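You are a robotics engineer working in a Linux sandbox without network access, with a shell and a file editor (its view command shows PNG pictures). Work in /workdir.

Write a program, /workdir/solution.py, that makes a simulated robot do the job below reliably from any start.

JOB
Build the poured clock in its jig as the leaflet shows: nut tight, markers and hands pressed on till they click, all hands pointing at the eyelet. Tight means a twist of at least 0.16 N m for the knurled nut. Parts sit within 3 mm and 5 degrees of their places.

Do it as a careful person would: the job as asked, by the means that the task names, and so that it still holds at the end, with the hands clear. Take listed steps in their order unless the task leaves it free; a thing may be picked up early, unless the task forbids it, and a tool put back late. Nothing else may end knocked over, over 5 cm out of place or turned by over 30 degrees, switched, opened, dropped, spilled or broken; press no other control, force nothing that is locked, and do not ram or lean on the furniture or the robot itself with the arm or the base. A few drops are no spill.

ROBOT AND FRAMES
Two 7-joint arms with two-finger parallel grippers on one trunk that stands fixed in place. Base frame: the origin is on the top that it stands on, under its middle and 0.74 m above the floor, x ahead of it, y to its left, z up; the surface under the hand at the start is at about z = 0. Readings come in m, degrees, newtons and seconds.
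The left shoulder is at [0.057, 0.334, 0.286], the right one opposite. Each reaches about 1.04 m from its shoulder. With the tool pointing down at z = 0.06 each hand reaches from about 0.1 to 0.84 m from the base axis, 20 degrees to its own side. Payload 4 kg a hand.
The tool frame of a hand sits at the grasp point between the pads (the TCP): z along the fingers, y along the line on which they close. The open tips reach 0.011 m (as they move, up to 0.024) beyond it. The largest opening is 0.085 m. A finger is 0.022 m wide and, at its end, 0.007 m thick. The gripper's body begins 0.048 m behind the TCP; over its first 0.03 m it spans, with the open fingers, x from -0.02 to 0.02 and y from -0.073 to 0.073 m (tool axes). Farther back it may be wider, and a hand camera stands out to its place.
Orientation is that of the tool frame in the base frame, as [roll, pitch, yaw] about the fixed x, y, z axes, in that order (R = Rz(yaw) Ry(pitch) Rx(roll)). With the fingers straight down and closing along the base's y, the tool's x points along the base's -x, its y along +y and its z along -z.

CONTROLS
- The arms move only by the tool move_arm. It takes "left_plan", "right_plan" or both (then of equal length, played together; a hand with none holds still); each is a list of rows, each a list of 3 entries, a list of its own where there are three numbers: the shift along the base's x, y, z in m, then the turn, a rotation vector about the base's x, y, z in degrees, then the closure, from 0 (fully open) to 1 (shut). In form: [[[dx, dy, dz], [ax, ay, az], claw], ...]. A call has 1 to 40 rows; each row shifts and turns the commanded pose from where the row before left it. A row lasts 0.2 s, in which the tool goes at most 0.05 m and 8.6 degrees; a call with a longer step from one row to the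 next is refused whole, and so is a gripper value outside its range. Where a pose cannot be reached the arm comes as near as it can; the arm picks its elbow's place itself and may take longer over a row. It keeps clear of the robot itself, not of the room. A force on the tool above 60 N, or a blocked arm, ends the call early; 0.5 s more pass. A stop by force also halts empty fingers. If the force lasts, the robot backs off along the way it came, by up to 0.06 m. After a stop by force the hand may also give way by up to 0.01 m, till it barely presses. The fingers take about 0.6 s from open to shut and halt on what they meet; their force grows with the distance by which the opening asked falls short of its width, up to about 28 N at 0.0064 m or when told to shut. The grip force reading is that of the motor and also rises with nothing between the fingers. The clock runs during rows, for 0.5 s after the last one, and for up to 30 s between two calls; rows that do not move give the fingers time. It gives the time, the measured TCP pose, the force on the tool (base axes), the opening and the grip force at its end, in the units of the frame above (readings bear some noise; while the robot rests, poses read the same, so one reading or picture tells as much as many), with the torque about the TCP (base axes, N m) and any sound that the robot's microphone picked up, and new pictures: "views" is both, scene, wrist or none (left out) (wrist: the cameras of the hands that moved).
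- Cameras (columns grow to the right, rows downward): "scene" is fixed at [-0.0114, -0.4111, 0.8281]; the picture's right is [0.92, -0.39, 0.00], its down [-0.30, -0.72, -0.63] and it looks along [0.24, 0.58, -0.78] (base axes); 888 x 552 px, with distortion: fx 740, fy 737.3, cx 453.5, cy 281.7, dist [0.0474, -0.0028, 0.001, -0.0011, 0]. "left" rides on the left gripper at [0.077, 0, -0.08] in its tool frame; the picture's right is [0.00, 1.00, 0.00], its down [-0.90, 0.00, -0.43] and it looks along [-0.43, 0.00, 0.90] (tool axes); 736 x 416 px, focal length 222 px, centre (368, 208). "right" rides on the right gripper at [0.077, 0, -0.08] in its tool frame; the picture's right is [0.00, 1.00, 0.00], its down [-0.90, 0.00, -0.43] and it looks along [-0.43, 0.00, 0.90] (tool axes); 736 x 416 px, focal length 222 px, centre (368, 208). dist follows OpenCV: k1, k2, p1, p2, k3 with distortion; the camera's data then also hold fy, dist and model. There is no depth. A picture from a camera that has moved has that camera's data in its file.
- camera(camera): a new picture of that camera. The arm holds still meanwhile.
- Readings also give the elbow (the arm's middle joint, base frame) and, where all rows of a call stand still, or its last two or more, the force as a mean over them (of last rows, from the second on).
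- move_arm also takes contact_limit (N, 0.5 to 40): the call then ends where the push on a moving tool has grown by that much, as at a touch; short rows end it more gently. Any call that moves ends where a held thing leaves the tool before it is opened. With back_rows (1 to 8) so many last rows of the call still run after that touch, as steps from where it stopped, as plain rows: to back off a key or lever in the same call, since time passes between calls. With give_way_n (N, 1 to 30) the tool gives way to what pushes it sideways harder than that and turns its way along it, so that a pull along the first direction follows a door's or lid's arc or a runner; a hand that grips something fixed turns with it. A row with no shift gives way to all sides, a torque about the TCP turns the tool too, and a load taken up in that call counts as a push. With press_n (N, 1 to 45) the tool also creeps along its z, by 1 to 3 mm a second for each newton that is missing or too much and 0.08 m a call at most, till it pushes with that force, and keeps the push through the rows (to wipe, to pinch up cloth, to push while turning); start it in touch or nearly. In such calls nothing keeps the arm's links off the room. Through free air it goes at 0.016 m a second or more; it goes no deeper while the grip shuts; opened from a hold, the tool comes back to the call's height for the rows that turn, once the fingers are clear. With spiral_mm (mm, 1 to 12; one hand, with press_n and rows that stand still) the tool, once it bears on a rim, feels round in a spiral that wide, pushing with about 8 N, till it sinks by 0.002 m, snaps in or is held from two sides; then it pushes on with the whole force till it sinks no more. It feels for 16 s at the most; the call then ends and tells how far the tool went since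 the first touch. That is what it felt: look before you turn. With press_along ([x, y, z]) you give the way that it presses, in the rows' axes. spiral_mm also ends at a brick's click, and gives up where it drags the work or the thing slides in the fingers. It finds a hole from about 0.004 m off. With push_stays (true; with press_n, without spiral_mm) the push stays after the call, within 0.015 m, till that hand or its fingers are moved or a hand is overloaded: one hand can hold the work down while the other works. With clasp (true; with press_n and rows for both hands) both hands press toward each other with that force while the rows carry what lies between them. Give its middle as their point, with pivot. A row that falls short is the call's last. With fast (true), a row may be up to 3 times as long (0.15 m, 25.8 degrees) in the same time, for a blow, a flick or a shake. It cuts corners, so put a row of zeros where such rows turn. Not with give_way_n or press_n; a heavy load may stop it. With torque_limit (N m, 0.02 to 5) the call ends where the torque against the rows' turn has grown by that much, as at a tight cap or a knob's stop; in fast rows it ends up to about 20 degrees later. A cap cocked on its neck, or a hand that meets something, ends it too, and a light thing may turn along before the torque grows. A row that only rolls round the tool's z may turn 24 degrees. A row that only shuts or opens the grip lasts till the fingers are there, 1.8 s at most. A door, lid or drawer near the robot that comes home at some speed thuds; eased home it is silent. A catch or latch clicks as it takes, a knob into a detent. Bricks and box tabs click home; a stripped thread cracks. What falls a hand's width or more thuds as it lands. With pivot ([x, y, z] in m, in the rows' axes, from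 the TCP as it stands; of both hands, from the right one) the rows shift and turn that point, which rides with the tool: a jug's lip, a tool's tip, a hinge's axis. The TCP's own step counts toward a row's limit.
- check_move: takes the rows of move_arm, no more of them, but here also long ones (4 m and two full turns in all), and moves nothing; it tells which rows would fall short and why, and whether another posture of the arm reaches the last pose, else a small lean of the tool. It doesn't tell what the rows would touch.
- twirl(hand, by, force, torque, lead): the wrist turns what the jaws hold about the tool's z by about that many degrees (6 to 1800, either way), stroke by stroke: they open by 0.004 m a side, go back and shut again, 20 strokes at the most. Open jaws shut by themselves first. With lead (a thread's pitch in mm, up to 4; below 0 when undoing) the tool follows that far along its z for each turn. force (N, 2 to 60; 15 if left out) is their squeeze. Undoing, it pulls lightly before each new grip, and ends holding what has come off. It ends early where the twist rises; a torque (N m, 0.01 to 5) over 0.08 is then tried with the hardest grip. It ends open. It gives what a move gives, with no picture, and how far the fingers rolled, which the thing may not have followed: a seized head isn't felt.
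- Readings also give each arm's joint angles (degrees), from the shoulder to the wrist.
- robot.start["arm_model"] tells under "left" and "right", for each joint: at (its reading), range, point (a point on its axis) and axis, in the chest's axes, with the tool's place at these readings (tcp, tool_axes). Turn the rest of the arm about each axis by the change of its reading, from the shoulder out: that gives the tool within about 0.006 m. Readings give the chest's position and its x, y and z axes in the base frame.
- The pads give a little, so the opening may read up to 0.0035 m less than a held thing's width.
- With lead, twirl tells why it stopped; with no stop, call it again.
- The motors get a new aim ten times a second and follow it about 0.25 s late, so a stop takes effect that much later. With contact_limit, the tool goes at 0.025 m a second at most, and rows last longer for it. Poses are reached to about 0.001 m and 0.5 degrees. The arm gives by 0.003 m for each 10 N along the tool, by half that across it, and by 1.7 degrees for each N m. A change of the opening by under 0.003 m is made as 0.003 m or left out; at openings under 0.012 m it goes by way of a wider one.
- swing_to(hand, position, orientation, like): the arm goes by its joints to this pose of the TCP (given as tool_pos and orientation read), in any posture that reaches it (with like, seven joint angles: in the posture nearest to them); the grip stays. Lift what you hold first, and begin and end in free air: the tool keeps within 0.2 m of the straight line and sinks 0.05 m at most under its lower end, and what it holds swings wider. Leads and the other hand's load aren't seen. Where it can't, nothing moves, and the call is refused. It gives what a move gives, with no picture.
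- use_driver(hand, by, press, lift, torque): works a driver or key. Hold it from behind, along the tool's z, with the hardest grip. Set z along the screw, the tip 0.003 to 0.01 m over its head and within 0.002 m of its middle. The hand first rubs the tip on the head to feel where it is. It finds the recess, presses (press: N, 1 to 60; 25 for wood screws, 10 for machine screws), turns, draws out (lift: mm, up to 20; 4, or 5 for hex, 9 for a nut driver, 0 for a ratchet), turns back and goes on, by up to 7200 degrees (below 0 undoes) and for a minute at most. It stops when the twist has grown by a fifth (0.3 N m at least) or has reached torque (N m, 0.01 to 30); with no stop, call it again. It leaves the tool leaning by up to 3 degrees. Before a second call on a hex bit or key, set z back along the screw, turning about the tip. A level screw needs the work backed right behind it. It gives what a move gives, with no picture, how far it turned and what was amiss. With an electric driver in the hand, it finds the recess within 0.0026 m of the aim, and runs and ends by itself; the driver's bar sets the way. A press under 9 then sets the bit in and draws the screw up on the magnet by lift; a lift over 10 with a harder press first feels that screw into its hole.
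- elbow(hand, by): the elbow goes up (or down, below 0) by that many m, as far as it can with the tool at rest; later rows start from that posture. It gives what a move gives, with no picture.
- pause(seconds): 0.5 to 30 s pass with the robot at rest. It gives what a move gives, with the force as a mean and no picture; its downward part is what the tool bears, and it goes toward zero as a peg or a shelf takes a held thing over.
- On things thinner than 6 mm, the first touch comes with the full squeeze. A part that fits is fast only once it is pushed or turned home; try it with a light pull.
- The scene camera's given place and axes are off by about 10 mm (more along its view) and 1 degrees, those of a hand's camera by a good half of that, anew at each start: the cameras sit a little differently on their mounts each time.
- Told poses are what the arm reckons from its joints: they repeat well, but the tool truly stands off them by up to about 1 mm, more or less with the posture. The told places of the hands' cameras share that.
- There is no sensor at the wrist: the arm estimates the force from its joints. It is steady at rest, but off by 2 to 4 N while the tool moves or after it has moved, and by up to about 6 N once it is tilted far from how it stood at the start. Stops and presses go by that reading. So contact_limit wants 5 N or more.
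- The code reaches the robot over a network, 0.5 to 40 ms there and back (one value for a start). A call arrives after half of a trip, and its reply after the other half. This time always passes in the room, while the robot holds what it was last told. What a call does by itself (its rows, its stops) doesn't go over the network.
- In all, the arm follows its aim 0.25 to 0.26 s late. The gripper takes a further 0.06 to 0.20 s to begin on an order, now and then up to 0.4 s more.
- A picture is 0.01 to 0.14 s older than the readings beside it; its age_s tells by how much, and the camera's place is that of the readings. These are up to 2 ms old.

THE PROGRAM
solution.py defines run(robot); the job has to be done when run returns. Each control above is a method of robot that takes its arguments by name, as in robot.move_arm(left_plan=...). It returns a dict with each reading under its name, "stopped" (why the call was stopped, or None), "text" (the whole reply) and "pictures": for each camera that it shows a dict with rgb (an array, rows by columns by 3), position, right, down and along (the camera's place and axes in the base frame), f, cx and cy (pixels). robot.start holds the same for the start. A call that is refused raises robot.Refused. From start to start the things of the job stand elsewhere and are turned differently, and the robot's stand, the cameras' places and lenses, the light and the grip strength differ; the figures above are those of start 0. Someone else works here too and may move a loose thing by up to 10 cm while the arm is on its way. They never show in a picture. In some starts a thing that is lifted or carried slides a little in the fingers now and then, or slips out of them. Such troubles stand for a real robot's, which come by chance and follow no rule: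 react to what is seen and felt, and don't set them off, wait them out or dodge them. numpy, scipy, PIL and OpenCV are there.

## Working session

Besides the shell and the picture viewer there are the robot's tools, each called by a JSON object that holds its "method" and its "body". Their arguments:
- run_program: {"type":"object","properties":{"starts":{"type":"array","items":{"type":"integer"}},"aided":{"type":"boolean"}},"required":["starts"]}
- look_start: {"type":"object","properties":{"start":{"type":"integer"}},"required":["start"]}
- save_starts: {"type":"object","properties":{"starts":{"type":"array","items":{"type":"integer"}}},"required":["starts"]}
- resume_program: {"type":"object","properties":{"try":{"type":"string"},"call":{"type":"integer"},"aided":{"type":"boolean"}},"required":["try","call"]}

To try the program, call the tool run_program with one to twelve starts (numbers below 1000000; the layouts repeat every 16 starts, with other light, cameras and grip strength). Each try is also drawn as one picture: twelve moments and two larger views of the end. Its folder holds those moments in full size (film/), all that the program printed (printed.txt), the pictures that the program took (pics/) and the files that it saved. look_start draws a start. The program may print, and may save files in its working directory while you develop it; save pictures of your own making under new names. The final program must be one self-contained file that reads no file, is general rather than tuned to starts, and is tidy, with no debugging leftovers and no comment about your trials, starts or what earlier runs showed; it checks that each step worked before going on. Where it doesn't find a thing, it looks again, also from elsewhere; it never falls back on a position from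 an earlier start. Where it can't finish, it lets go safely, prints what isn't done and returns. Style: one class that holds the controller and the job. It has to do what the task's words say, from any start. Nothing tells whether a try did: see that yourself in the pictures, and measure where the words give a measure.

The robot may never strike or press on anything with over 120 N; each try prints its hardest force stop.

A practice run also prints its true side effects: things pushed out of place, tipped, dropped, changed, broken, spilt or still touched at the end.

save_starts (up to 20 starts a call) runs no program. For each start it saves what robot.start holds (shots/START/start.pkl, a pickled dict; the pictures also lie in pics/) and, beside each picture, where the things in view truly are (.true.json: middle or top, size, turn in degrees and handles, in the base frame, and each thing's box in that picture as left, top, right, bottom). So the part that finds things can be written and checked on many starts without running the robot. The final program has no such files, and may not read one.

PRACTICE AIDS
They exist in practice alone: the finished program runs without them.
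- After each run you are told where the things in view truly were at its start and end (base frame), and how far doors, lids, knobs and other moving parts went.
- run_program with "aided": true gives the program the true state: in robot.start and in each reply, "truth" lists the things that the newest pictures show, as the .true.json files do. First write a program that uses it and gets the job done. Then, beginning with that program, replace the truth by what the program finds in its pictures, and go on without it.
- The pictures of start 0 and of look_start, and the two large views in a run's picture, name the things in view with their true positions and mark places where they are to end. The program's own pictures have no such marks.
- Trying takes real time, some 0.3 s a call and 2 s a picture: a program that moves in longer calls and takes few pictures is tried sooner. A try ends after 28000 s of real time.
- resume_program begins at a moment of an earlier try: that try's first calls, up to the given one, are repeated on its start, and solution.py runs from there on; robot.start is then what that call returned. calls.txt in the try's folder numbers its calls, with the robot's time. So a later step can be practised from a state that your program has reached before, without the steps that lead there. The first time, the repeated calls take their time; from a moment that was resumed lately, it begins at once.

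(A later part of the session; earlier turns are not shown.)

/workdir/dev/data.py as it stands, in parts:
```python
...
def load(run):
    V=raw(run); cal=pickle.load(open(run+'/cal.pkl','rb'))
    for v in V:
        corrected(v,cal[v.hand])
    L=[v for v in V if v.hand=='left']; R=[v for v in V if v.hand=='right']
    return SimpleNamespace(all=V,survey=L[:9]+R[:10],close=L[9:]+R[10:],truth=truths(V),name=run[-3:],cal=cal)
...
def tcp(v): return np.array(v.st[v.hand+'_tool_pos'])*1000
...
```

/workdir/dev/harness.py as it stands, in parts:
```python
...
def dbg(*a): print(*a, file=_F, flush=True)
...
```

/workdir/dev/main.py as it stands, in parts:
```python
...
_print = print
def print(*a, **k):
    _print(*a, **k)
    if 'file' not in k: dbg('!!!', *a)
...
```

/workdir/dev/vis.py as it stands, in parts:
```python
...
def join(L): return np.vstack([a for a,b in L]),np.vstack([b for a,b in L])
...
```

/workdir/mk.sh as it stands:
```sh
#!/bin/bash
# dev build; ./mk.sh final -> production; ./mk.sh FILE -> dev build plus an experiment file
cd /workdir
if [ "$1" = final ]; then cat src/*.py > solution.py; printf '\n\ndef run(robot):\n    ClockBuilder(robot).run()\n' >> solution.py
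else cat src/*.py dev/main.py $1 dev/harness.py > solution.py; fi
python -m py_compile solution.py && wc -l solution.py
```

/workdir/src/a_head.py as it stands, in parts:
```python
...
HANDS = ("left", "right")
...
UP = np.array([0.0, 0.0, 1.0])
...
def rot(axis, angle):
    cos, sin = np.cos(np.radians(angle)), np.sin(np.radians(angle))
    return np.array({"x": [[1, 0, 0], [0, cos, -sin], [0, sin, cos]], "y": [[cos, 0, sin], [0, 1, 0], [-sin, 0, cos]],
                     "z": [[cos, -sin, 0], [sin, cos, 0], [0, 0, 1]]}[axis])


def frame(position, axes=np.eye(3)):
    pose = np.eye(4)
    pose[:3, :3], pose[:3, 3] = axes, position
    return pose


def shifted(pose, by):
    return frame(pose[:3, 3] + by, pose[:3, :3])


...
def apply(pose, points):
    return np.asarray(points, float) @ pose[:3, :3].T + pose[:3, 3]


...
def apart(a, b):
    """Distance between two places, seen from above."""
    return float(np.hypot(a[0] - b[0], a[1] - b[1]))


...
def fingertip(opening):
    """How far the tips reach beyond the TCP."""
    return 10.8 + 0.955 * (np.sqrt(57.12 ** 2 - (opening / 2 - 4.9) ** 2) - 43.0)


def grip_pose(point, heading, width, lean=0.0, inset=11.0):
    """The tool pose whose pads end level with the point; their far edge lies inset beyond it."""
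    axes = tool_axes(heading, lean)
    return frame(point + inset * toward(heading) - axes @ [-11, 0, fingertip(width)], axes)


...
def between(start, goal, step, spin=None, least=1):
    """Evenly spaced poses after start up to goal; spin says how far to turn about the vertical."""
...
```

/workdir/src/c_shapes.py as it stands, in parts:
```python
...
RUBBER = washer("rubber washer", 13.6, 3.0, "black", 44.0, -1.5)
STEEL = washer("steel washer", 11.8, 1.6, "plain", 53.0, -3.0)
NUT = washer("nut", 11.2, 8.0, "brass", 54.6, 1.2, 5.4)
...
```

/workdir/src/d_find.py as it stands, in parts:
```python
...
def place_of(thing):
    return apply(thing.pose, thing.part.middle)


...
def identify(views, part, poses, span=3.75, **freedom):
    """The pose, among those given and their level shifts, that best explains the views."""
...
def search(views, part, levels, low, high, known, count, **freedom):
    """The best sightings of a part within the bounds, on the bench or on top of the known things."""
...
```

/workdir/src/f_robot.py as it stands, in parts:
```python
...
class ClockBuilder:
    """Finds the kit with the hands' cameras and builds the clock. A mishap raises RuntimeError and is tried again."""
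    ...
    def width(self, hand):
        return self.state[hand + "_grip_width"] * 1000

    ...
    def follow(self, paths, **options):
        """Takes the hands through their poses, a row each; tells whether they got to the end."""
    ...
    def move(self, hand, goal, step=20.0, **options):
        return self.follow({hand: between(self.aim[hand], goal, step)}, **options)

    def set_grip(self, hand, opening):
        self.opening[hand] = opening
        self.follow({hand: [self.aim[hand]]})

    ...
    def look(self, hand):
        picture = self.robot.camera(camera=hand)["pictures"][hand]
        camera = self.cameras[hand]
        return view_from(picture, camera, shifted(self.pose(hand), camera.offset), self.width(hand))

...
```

```bash
cd /workdir && cat > dev/x28.py <<'E'
def resumed(robot, src, n):
    d = _pk.load(open('/workdir/runs/%s/state%s.pkl' % (src, n), 'rb'))
    parts = {(p.name, len(p.solids)): p for p in globals().values() if isinstance(p, SimpleNamespace) and hasattr(p, 'solids')}
    b = ClockBuilder.__new__(ClockBuilder); b.__dict__.update(d); b.robot = robot; b.mishaps = (RuntimeError, ValueError, robot.Refused)
    for t in b.loose + b.built + [b.jig, b.anchor]: t.part = parts[t.part.name, len(t.part.solids)]
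    b.state = robot.start; b.aim = {h: b.pose(h) for h in HANDS}
    return b
def dev_main(robot):
    b = resumed(robot, '043_start91', 5); h = 'left'; H = -80
    b.opening[h] = 31.6; pose = frame([339.1, 259, 0]); home = pose[:3, 3].copy()
    for lean in (-38, -50, -25):
        out = []
        for inset, squeeze, press in ((0, 4, 2.5), (0, 2.2, 2.5), (0, 1.5, 2.5), (0, 8, 2.5), (0, 4, 0), (0, 2.2, 0), (0, 4, 7), (-1.5, 4, 2.5), (1.5, 4, 2.5), (3, 4, 2.5)):
            g = grip_pose(pose[:3, 3], H, STEEL.width, lean, inset)
            b.opening[h] = 31.6
            b.move(h, shifted(g, 45 * UP))
            pose = identify([b.look(h)], STEEL, [pose], 7.5).pose
            g = grip_pose(pose[:3, 3], H, STEEL.width, lean, inset)
            b.move(h, shifted(g, 5 * UP), 10); b.move(h, shifted(g, -press * UP), 2)
            b.set_grip(h, STEEL.width - squeeze); w = b.width(h); F = b.state[h + '_ft_force'][2]
            ok = b.move(h, shifted(g, 15 * UP), 5); w2 = b.width(h); f = b.state[h + '_gripper_force']
            out.append('%s,%s,%s:F%.0f %.1f>%.1f%s' % (inset, squeeze, press, F, w, w2, ' OK%.0f' % f if ok and f > 2 and w2 > 22 else ''))
            b.move(h, shifted(g, 1 * UP + np.clip(home - pose[:3, 3], -3, 3)), 4); b.set_grip(h, 32); b.move(h, shifted(g, 30 * UP))
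        _print(lean, ' | '.join(out))
E
./mk.sh dev/x28.py
```

```text
1756 solution.py
```

{"method": "resume_program", "body": {"try": "043_start91", "call": 205, "aided": true}}

```text
start 91: the program ran to its end; ended at 561 s after 270 calls; force stops 0; side effects: none; picture: runs/044_start91/film.png
truly, at the start (base frame, m): clock movement middle [0.442, 0.11, 0.027], turned -14.0 degrees; poured clock face middle [0.219, 0.14, 0.048], turned -67.0 degrees; rubber washer middle [0.412, -0.183, 0.018], turned -78.0 degrees; steel washer middle [0.423, -0.233, 0.017], turned -78.0 degrees; large hour marker middle [0.106, -0.035, 0.008], turned 104.0 degrees; small hour marker middle [0.178, -0.147, 0.008], turned -83.0 degrees; small hour marker middle [0.318, -0.269, 0.016], turned -90.0 degrees; large hour marker middle [0.137, -0.177, 0.008], turned 65.0 degrees; small hour marker middle [0.354, -0.163, 0.008], turned -128.0 degrees; small hour marker middle [0.26, -0.143, 0.008], turned 40.0 degrees; large hour marker middle [0.127, -0.256, 0.008], turned -7.0 degrees; small hour marker middle [0.318, -0.307, 0.016], turned -90.0 degrees; small hour marker middle [0.175, -0.113, 0.008], turned 144.0 degrees; large hour marker middle [0.318, -0.231, 0.016], turned -90.0 degrees; small hour marker middle [0.175, -0.243, 0.006], turned -115.0 degrees; small hour marker middle [0.28, -0.307, 0.016], turned -90.0 degrees
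truly, at the end (base frame, m): clock movement middle [0.315, -0.05, 0.055], turned 0.0 degrees; poured clock face middle [0.315, -0.05, 0.05], turned -90.0 degrees; steel washer middle [0.272, 0.298, 0.001], turned -113.0 degrees; large hour marker middle [0.106, -0.035, 0.008], turned 104.0 degrees; small hour marker middle [0.178, -0.147, 0.008], turned -83.0 degrees; small hour marker middle [0.318, -0.269, 0.016], turned -90.0 degrees; large hour marker middle [0.137, -0.177, 0.008], turned 65.0 degrees; small hour marker middle [0.354, -0.163, 0.008], turned -128.0 degrees; small hour marker middle [0.161, 0.001, 0.008], turned 40.0 degrees; large hour marker middle [0.127, -0.256, 0.008], turned -7.0 degrees; small hour marker middle [0.318, -0.307, 0.016], turned -90.0 degrees; small hour marker middle [0.175, -0.113, 0.008], turned 144.0 degrees; large hour marker middle [0.318, -0.231, 0.016], turned -90.0 degrees; small hour marker middle [0.175, -0.243, 0.006], turned -115.0 degrees; small hour marker middle [0.28, -0.307, 0.016], turned -90.0 degrees; knurled nut middle [0.435, -0.286, 0.02], turned -78.0 degrees
-38 0,4,2.5:F8 22.4>19.6 | 0,2.2,2.5:F8 23.2>21.6 | 0,1.5,2.5:F8 23.2>21.6 | 0,8,2.5:F10 21.6>14.8 | 0,4,0:F3 22.0>19.6 | 0,2.2,0:F2 21.1>21.1 | 0,4,7:F22 22.8>18.8 | -1.5,4,2.5:F11 23.9>18.8 | 1.5,4,2.5:F9 22.0>20.0 | 3,4,2.5:F1 19.6>19.6
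-50 0,4,2.5:F10 22.8>19.2 | 0,2.2,2.5:F10 22.4>21.6 | 0,1.5,2.5:F8 22.4>21.6 | 0,8,2.5:F10 14.8>14.0 | 0,4,0:F1 18.8>18.8 | 0,2.2,0:F3 22.4>21.6 | 0,4,7:F22 22.4>18.3 | -1.5,4,2.5:F9 23.7>19.2 | 1.5,4,2.5:F9 21.6>19.6 | 3,4,2.5:F10 20.4>18.8
-25 0,4,2.5:F11 23.2>18.3 | 0,2.2,2.5:F9 23.9>21.1 | 0,1.5,2.5:F12 23.7>22.4 | 0,8,2.5:F14 14.4>16.4 | 0,4,0:F7 20.0>19.2 | 0,2.2,0:F5 23.2>21.1 | 0,4,7:F25 23.2>18.1 | -1.5,4,2.5:F11 23.2>19.2 | 1.5,4,2.5:F11 22.8>18.3 | 3,4,2.5:F12 22.4>18.8
```

```bash
cd /workdir && python - <<'E'
s=open('dev/x28.py').read()
i=s.index('def dev_main')
s=s[:i]+'''def trial(b, h, st, H=-80, lean=-38, inset=0, squeeze=4, press=2.5, roll=0, stage=0, slow=0):
    def G(): 
        p = st.pose[:3, 3]
        return frame(p, rot('z', H) @ rot('x', roll) @ rot('z', -H)) @ frame(-p) @ grip_pose(p, H, STEEL.width, lean, inset)
    b.opening[h] = 31.6
    b.move(h, shifted(G(), 45 * UP), 40)
    st.pose = identify([b.look(h)], STEEL, [st.pose], 7.5).pose
    g = G()
    b.move(h, shifted(g, 5 * UP), 10); b.move(h, shifted(g, -press * UP), 2)
    if stage: b.set_grip(h, STEEL.width + stage)
    b.set_grip(h, STEEL.width - squeeze); w = b.width(h); F = b.state[h + '_ft_force'][2]
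    ok = b.move(h, shifted(g, 15 * UP), 1 if slow else 5); w2 = b.width(h); f = b.state[h + '_gripper_force']
    ok = ok and f > 2 and w2 > 22
    if ok: b.move(h, shifted(g, 1 * UP), 4)
    b.set_grip(h, 32); b.move(h, shifted(g, 30 * UP))
    return 'F%.0f %.1f%s' % (F, w, ' OK%.0f' % f if ok else '')
def dev_main(robot):
    b = resumed(robot, '043_start91', 5); h = 'left'
    st = SimpleNamespace(pose=frame([339.1, 259, 0]))
    for kw in KW: _print(' '.join('%s=%s' % i for i in kw.items()), '->', trial(b, h, st, **kw), end=' | ')
KW = [dict(stage=1.5), dict(stage=1.5, inset=-1.5), dict(roll=2), dict(roll=-2), dict(roll=1, inset=-1.5), dict(roll=-1, inset=-1.5), dict(slow=1, inset=-1.5), dict(inset=-3), dict(inset=-4.5),
      dict(H=-65), dict(H=-65, inset=-1.5), dict(H=-72, inset=-1.5), dict(lean=0, inset=11, squeeze=2.2, stage=1.5), dict(lean=0, inset=11, squeeze=2.2, press=7), dict(lean=0, inset=11, squeeze=4, press=7, stage=1.5),
      dict(lean=-10, inset=0), dict(lean=-10, inset=2), dict(lean=20, inset=21), dict(lean=38, inset=17.3), dict(lean=38, inset=19), dict(lean=38, inset=15.8)]
'''
open('dev/x28.py','w').write(s)
E
python - <<'E'
exec(open('/workdir/dev/data.py').read())
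for lean,inset in ((-38,0),(38,17.3),(20,21)):
    g=grip_pose(np.zeros(3),0,23.6,lean,inset); t=fingertip(23.6)
    print(lean,apply(g,[[-11,0,t],[11,0,t]]))
E
```

```text
-38 [[  0.     0.     0.  ]
 [-17.34   0.    13.54]]
38 [[ 17.3    0.     0.  ]
 [ -0.04   0.   -13.54]]
20 [[21.    0.    0.  ]
 [ 0.33  0.   -7.52]]
```

```bash
cd /workdir && python - <<'E'
s=open('dev/x28.py').read()
s=s.replace("grip_pose(p, H, STEEL.width, lean, inset)","grip_pose(p + UP * 22 * np.sin(np.radians(max(lean, 0))), H, STEEL.width, lean, inset)")
open('dev/x28.py','w').write(s)
E
./mk.sh dev/x28.py
```

```text
1762 solution.py
```

{"method": "resume_program", "body": {"try": "043_start91", "call": 205, "aided": true}}

```text
start 91: the program ran to its end; ended at 463 s after 176 calls; force stops 0; side effects: none; picture: runs/045_start91/film.png
truly, at the start (base frame, m): clock movement middle [0.442, 0.11, 0.027], turned -14.0 degrees; poured clock face middle [0.219, 0.14, 0.048], turned -67.0 degrees; rubber washer middle [0.412, -0.183, 0.018], turned -78.0 degrees; steel washer middle [0.423, -0.233, 0.017], turned -78.0 degrees; large hour marker middle [0.106, -0.035, 0.008], turned 104.0 degrees; small hour marker middle [0.178, -0.147, 0.008], turned -83.0 degrees; small hour marker middle [0.318, -0.269, 0.016], turned -90.0 degrees; large hour marker middle [0.137, -0.177, 0.008], turned 65.0 degrees; small hour marker middle [0.354, -0.163, 0.008], turned -128.0 degrees; small hour marker middle [0.26, -0.143, 0.008], turned 40.0 degrees; large hour marker middle [0.127, -0.256, 0.008], turned -7.0 degrees; small hour marker middle [0.318, -0.307, 0.016], turned -90.0 degrees; small hour marker middle [0.175, -0.113, 0.008], turned 144.0 degrees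; large hour marker middle [0.318, -0.231, 0.016], turned -90.0 degrees; small hour marker middle [0.175, -0.243, 0.006], turned -115.0 degrees; small hour marker middle [0.28, -0.307, 0.016], turned -90.0 degrees
truly, at the end (base frame, m): clock movement middle [0.315, -0.05, 0.055], turned 0.0 degrees; poured clock face middle [0.315, -0.05, 0.05], turned -90.0 degrees; steel washer middle [0.322, 0.277, 0.001], turned -119.0 degrees; large hour marker middle [0.106, -0.035, 0.008], turned 104.0 degrees; small hour marker middle [0.178, -0.147, 0.008], turned -83.0 degrees; small hour marker middle [0.318, -0.269, 0.016], turned -90.0 degrees; large hour marker middle [0.137, -0.177, 0.008], turned 65.0 degrees; small hour marker middle [0.354, -0.163, 0.008], turned -128.0 degrees; small hour marker middle [0.161, 0.001, 0.008], turned 40.0 degrees; large hour marker middle [0.127, -0.256, 0.008], turned -7.0 degrees; small hour marker middle [0.318, -0.307, 0.016], turned -90.0 degrees; small hour marker middle [0.175, -0.113, 0.008], turned 144.0 degrees; large hour marker middle [0.318, -0.231, 0.016], turned -90.0 degrees; small hour marker middle [0.175, -0.243, 0.006], turned -115.0 degrees; small hour marker middle [0.28, -0.307, 0.016], turned -90.0 degrees; knurled nut middle [0.435, -0.286, 0.02], turned -78.0 degrees
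stage=1.5 -> F8 22.4 | stage=1.5 inset=-1.5 -> F7 24.4 | roll=2 -> F9 21.1 | roll=-2 -> F10 21.6 | roll=1 inset=-1.5 -> F9 22.4 | roll=-1 inset=-1.5 -> F10 22.4 | slow=1 inset=-1.5 -> F11 23.9 | inset=-3 -> F11 21.6 | inset=-4.5 -> F10 21.6 | H=-65 -> F10 23.2 OK8 | H=-65 inset=-1.5 -> F11 23.2 OK7 | H=-72 inset=-1.5 -> F10 23.2 | lean=0 inset=11 squeeze=2.2 stage=1.5 -> F12 22.0 | lean=0 inset=11 squeeze=2.2 press=7 -> F24 22.8 | lean=0 inset=11 squeeze=4 press=7 stage=1.5 -> F24 20.4 | lean=-10 inset=0 -> F10 23.7 | lean=-10 inset=2 -> F9 23.2 | lean=20 inset=21 -> F10 23.2 | lean=38 inset=17.3 -> F10 23.2 | lean=38 inset=19 -> F9 23.2 OK8 | lean=38 inset=15.8 -> F9 23.2 OK8 |
```

```bash
cd /workdir && python - <<'E'
s=open('dev/x28.py').read()
s=s.replace("    if ok: b.move(h, shifted(g, 1 * UP), 4)\n","""    if ok:
        p = shifted(g, 8 * UP); home = np.clip(np.array([339, 259, 0]) - st.pose[:3, 3], -5, 5)
        ok = b.follow({h: between(b.aim[h], p, 28) + [shifted(p, [25 * k, 0, 0]) for k in (1, 0, 1, 0)] + [p]})
        if not ok: b.set_grip(h, 32); b.move(h, shifted(g, 30 * UP)); return 's'
        b.move(h, shifted(g, 1 * UP + home), 4); st.pose = shifted(st.pose, home)
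""")
s=s.replace("return 'F%.0f %.1f%s' % (F, w, ' OK%.0f' % f if ok else '')","return 'Y' if ok else '-' if w > 22 else 'm'")
s=s.replace("st.pose = identify([b.look(h)], STEEL, [st.pose], 7.5).pose","v = b.look(h); T = [u for u in b.robot.truth if 'steel' in u['name']][0]; st.pose = identify([v], STEEL, [frame(np.array(T['centre']) * [1000, 1000, 0])], 2.5).pose; dbg('YAW', H, T['yaw'])")
i=s.index("    for kw in KW")
s=s[:i]+'''    for kw in KW: _print(' '.join('%s=%s' % i for i in kw.items()), '->', ''.join(trial(b, h, st, H=H, **kw) for H in range(-110, -55, 7)))
KW = [dict(lean=-38, inset=-0.7), dict(lean=-38, inset=-0.7, squeeze=2.5), dict(lean=-38, inset=-0.7, squeeze=7), dict(lean=-50, inset=-0.7), dict(lean=-25, inset=-0.7),
      dict(lean=38, inset=17.3), dict(lean=25, inset=20), dict(lean=48, inset=14.7), dict(lean=38, inset=17.3, squeeze=2.5), dict(lean=38, inset=17.3, press=0.8)]
'''
open('dev/x28.py','w').write(s)
E
./mk.sh dev/x28.py
```

```text
1765 solution.py
```

{"method": "resume_program", "body": {"try": "043_start91", "call": 205, "aided": true}}

```text
start 91: the program ran to its end; ended at 980 s after 675 calls; force stops 0; side effects: none; picture: runs/046_start91/film.png
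truly, at the start (base frame, m): clock movement middle [0.442, 0.11, 0.027], turned -14.0 degrees; poured clock face middle [0.219, 0.14, 0.048], turned -67.0 degrees; rubber washer middle [0.412, -0.183, 0.018], turned -78.0 degrees; steel washer middle [0.423, -0.233, 0.017], turned -78.0 degrees; large hour marker middle [0.106, -0.035, 0.008], turned 104.0 degrees; small hour marker middle [0.178, -0.147, 0.008], turned -83.0 degrees; small hour marker middle [0.318, -0.269, 0.016], turned -90.0 degrees; large hour marker middle [0.137, -0.177, 0.008], turned 65.0 degrees; small hour marker middle [0.354, -0.163, 0.008], turned -128.0 degrees; small hour marker middle [0.26, -0.143, 0.008], turned 40.0 degrees; large hour marker middle [0.127, -0.256, 0.008], turned -7.0 degrees; small hour marker middle [0.318, -0.307, 0.016], turned -90.0 degrees; small hour marker middle [0.175, -0.113, 0.008], turned 144.0 degrees; large hour marker middle [0.318, -0.231, 0.016], turned -90.0 degrees; small hour marker middle [0.175, -0.243, 0.006], turned -115.0 degrees; small hour marker middle [0.28, -0.307, 0.016], turned -90.0 degrees
truly, at the end (base frame, m): clock movement middle [0.315, -0.05, 0.055], turned 0.0 degrees; poured clock face middle [0.315, -0.05, 0.05], turned -90.0 degrees; steel washer middle [0.34, 0.256, 0.001], turned -96.0 degrees; large hour marker middle [0.106, -0.035, 0.008], turned 104.0 degrees; small hour marker middle [0.178, -0.147, 0.008], turned -83.0 degrees; small hour marker middle [0.318, -0.269, 0.016], turned -90.0 degrees; large hour marker middle [0.137, -0.177, 0.008], turned 65.0 degrees; small hour marker middle [0.354, -0.163, 0.008], turned -128.0 degrees; small hour marker middle [0.161, 0.001, 0.008], turned 40.0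 degrees; large hour marker middle [0.127, -0.256, 0.008], turned -7.0 degrees; small hour marker middle [0.318, -0.307, 0.016], turned -90.0 degrees; small hour marker middle [0.175, -0.113, 0.008], turned 144.0 degrees; large hour marker middle [0.318, -0.231, 0.016], turned -90.0 degrees; small hour marker middle [0.175, -0.243, 0.006], turned -115.0 degrees; small hour marker middle [0.28, -0.307, 0.016], turned -90.0 degrees; knurled nut middle [0.435, -0.286, 0.02], turned -78.0 degrees
lean=-38 inset=-0.7 -> YY-----Y
lean=-38 inset=-0.7 squeeze=2.5 -> YYY----Y
lean=-38 inset=-0.7 squeeze=7 -> sYY-m-mY
lean=-50 inset=-0.7 -> YYY-----
lean=-25 inset=-0.7 -> -YY-----
lean=38 inset=17.3 -> -YY---mm
lean=25 inset=20 -> mmmmmmmm
lean=48 inset=14.7 -> mmmmmmmm
lean=38 inset=17.3 squeeze=2.5 -> mmmmmmmm
lean=38 inset=17.3 press=0.8 -> mmmmmmmm
```

```bash
cd /workdir && python - <<'E'
s=open('dev/x28.py').read()
i=s.index("KW = ")
s=s[:i]+'''KW = [dict(lean=0, inset=11), dict(lean=0, inset=11, squeeze=2.5), dict(lean=0, inset=11, press=5), dict(lean=0, inset=11, press=0.8), dict(lean=-8, inset=2), dict(lean=-15, inset=0), dict(lean=-25, inset=0), dict(lean=-32, inset=0)]
'''
s=s.replace("for H in range(-110, -55, 7))","for H in (-7, 0, 7, 14, 22, 30))")
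s=s.replace("    def G(): \n","    H += [u for u in b.robot.truth if 'steel' in u['name']][0]['yaw'] if b.robot.truth and any('steel' in u['name'] for u in b.robot.truth) else -105\n    def G(): \n")
open('dev/x28.py','w').write(s)
E
./mk.sh dev/x28.py
```

```text
1765 solution.py
```

{"method": "resume_program", "body": {"try": "043_start91", "call": 205, "aided": true}}

```text
start 91: the program ran to its end; ended at 690 s after 397 calls; force stops 0; side effects: none; picture: runs/047_start91/film.png
truly, at the start (base frame, m): clock movement middle [0.442, 0.11, 0.027], turned -14.0 degrees; poured clock face middle [0.219, 0.14, 0.048], turned -67.0 degrees; rubber washer middle [0.412, -0.183, 0.018], turned -78.0 degrees; steel washer middle [0.423, -0.233, 0.017], turned -78.0 degrees; large hour marker middle [0.106, -0.035, 0.008], turned 104.0 degrees; small hour marker middle [0.178, -0.147, 0.008], turned -83.0 degrees; small hour marker middle [0.318, -0.269, 0.016], turned -90.0 degrees; large hour marker middle [0.137, -0.177, 0.008], turned 65.0 degrees; small hour marker middle [0.354, -0.163, 0.008], turned -128.0 degrees; small hour marker middle [0.26, -0.143, 0.008], turned 40.0 degrees; large hour marker middle [0.127, -0.256, 0.008], turned -7.0 degrees; small hour marker middle [0.318, -0.307, 0.016], turned -90.0 degrees; small hour marker middle [0.175, -0.113, 0.008], turned 144.0 degrees; large hour marker middle [0.318, -0.231, 0.016], turned -90.0 degrees; small hour marker middle [0.175, -0.243, 0.006], turned -115.0 degrees; small hour marker middle [0.28, -0.307, 0.016], turned -90.0 degrees
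truly, at the end (base frame, m): clock movement middle [0.315, -0.05, 0.055], turned 0.0 degrees; poured clock face middle [0.315, -0.05, 0.05], turned -90.0 degrees; steel washer middle [0.379, 0.262, 0.001], turned -88.0 degrees; large hour marker middle [0.106, -0.035, 0.008], turned 104.0 degrees; small hour marker middle [0.178, -0.147, 0.008], turned -83.0 degrees; small hour marker middle [0.318, -0.269, 0.016], turned -90.0 degrees; large hour marker middle [0.137, -0.177, 0.008], turned 65.0 degrees; small hour marker middle [0.354, -0.163, 0.008], turned -128.0 degrees; small hour marker middle [0.161, 0.001, 0.008], turned 40.0 degrees; large hour marker middle [0.127, -0.256, 0.008], turned -7.0 degrees; small hour marker middle [0.318, -0.307, 0.016], turned -90.0 degrees; small hour marker middle [0.175, -0.113, 0.008], turned 144.0 degrees; large hour marker middle [0.318, -0.231, 0.016], turned -90.0 degrees; small hour marker middle [0.175, -0.243, 0.006], turned -115.0 degrees; small hour marker middle [0.28, -0.307, 0.016], turned -90.0 degrees; knurled nut middle [0.435, -0.286, 0.02], turned -78.0 degrees
lean=0 inset=11 -> mmmmmm
lean=0 inset=11 squeeze=2.5 -> -mmmmm
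lean=0 inset=11 press=5 -> mmmmmm
lean=0 inset=11 press=0.8 -> mmmmmm
lean=-8 inset=2 -> -YY---
lean=-15 inset=0 -> -Y----
lean=-25 inset=0 -> -sY---
lean=-32 inset=0 -> sYs-m-
```

```bash
cd /workdir && for p in "steel" "rubber" "nut" "movement"; do echo -n "$p: "; grep -h "\* top $p" runs/03[16]_*/dbg.txt runs/04[13]_*/dbg.txt | awk '{printf "%s ", $NF}'; echo; done; cat > dev/t_seat.py <<'E'
import sys,re
exec(open('/workdir/dev/data.py').read())
for d in sorted(glob.glob('/workdir/runs/043_*')):
    L=open(d+'/dbg.txt').read(); V=load(d).all
    st=pickle.load(open(d+'/state6.pkl','rb')); c=st['clock'][:3,3]
    n5=int(re.search(r'step 5 .*? call (\d+)',L).group(1)); n6=int(re.search(r'step 6 .*? call (\d+)',L).group(1))
    n4=int(re.search(r'step 4 .*? call (\d+)',L).group(1)); n3=int(re.search(r'step 3 .*? call (\d+)',L).group(1))
    out=[]
    for part,n in ((RUBBER,n3),(RUBBER,n4),(STEEL,n5),(STEEL,n6),(NUT,n6)):
        v=[v for v in V if v.n<=n][-1]
        if apart(tcp(v),c)>120: out.append('-'); continue
        s=identify([v],part,[frame(c+UP*part.landing)],2.5); out.append('%s fit%.2f d%.1f'%(part.name[:3],s.fit,apart(place_of(s),c)))
    print(d[-2:],' | '.join(out))
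E
python dev/t_seat.py
```

```text
steel: 0.5 0.1 
rubber: 0.1 0.3 0.1 0.3 -0.0 -0.0 0.5 0.3 0.3 0.5 0.2 0.3 0.1 0.3 0.5 0.2 -0.1 0.1 0.4 0.2 0.1 0.1 -0.1 
nut: -0.1 -0.0 0.2 0.3 0.1 0.2 0.2 0.1 0.5 -0.0 0.4 0.2 0.3 -0.0 -0.0 -0.1 -0.0 -0.1 -0.0 -0.3 -0.0 -0.4 -0.1 0.1 0.9 -1.8 -0.0 -1.5 
movement: 0.2 0.2 0.2 0.2 0.5 0.3 0.0 0.4 0.1 0.2 0.2 0.1 0.3 0.0 -0.2 0.3 
82 rub fit0.16 d1.1 | rub fit0.63 d1.0 | ste fit0.38 d4.5 | ste fit0.66 d0.8 | nut fit0.71 d1.8
83 rub fit0.19 d1.8 | rub fit0.71 d0.3 | ste fit0.46 d3.0 | - | -
84 rub fit0.18 d1.1 | rub fit0.69 d1.0 | ste fit0.42 d1.9 | ste fit0.81 d0.5 | nut fit0.81 d2.2
85 rub fit0.22 d1.0 | rub fit0.29 d1.6 | ste fit0.41 d3.0 | - | -
86 rub fit0.17 d1.9 | rub fit0.52 d1.6 | ste fit0.36 d3.1 | ste fit0.78 d1.0 | nut fit0.88 d0.6
87 rub fit0.19 d1.3 | rub fit0.60 d0.6 | ste fit0.47 d3.3 | ste fit0.70 d0.7 | nut fit0.75 d2.9
88 rub fit0.19 d1.9 | rub fit0.63 d2.2 | ste fit0.37 d2.3 | ste fit0.73 d1.5 | nut fit0.46 d3.9
89 rub fit0.17 d1.9 | rub fit0.68 d0.7 | ste fit0.46 d3.1 | ste fit0.41 d2.1 | nut fit0.42 d3.5
90 rub fit0.22 d1.7 | rub fit0.75 d1.5 | ste fit0.34 d2.7 | ste fit0.63 d0.5 | nut fit0.70 d3.2
91 rub fit0.18 d1.6 | rub fit0.67 d0.6 | ste fit0.41 d2.1 | - | -
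```

```bash
cd /workdir && wc -l src/*.py && cat mk.sh
```

```text
  177 src/a_head.py
  158 src/b_camera.py
  146 src/c_shapes.py
  288 src/d_find.py
   98 src/e_grasps.py
  750 src/f_robot.py
 1617 total
#!/bin/bash
# dev build; ./mk.sh final -> production; ./mk.sh FILE -> dev build plus an experiment file
cd /workdir
if [ "$1" = final ]; then cat src/*.py > solution.py; printf '\n\ndef run(robot):\n    ClockBuilder(robot).run()\n' >> solution.py
else cat src/*.py dev/main.py $1 dev/harness.py > solution.py; fi
python -m py_compile solution.py && wc -l solution.py
```

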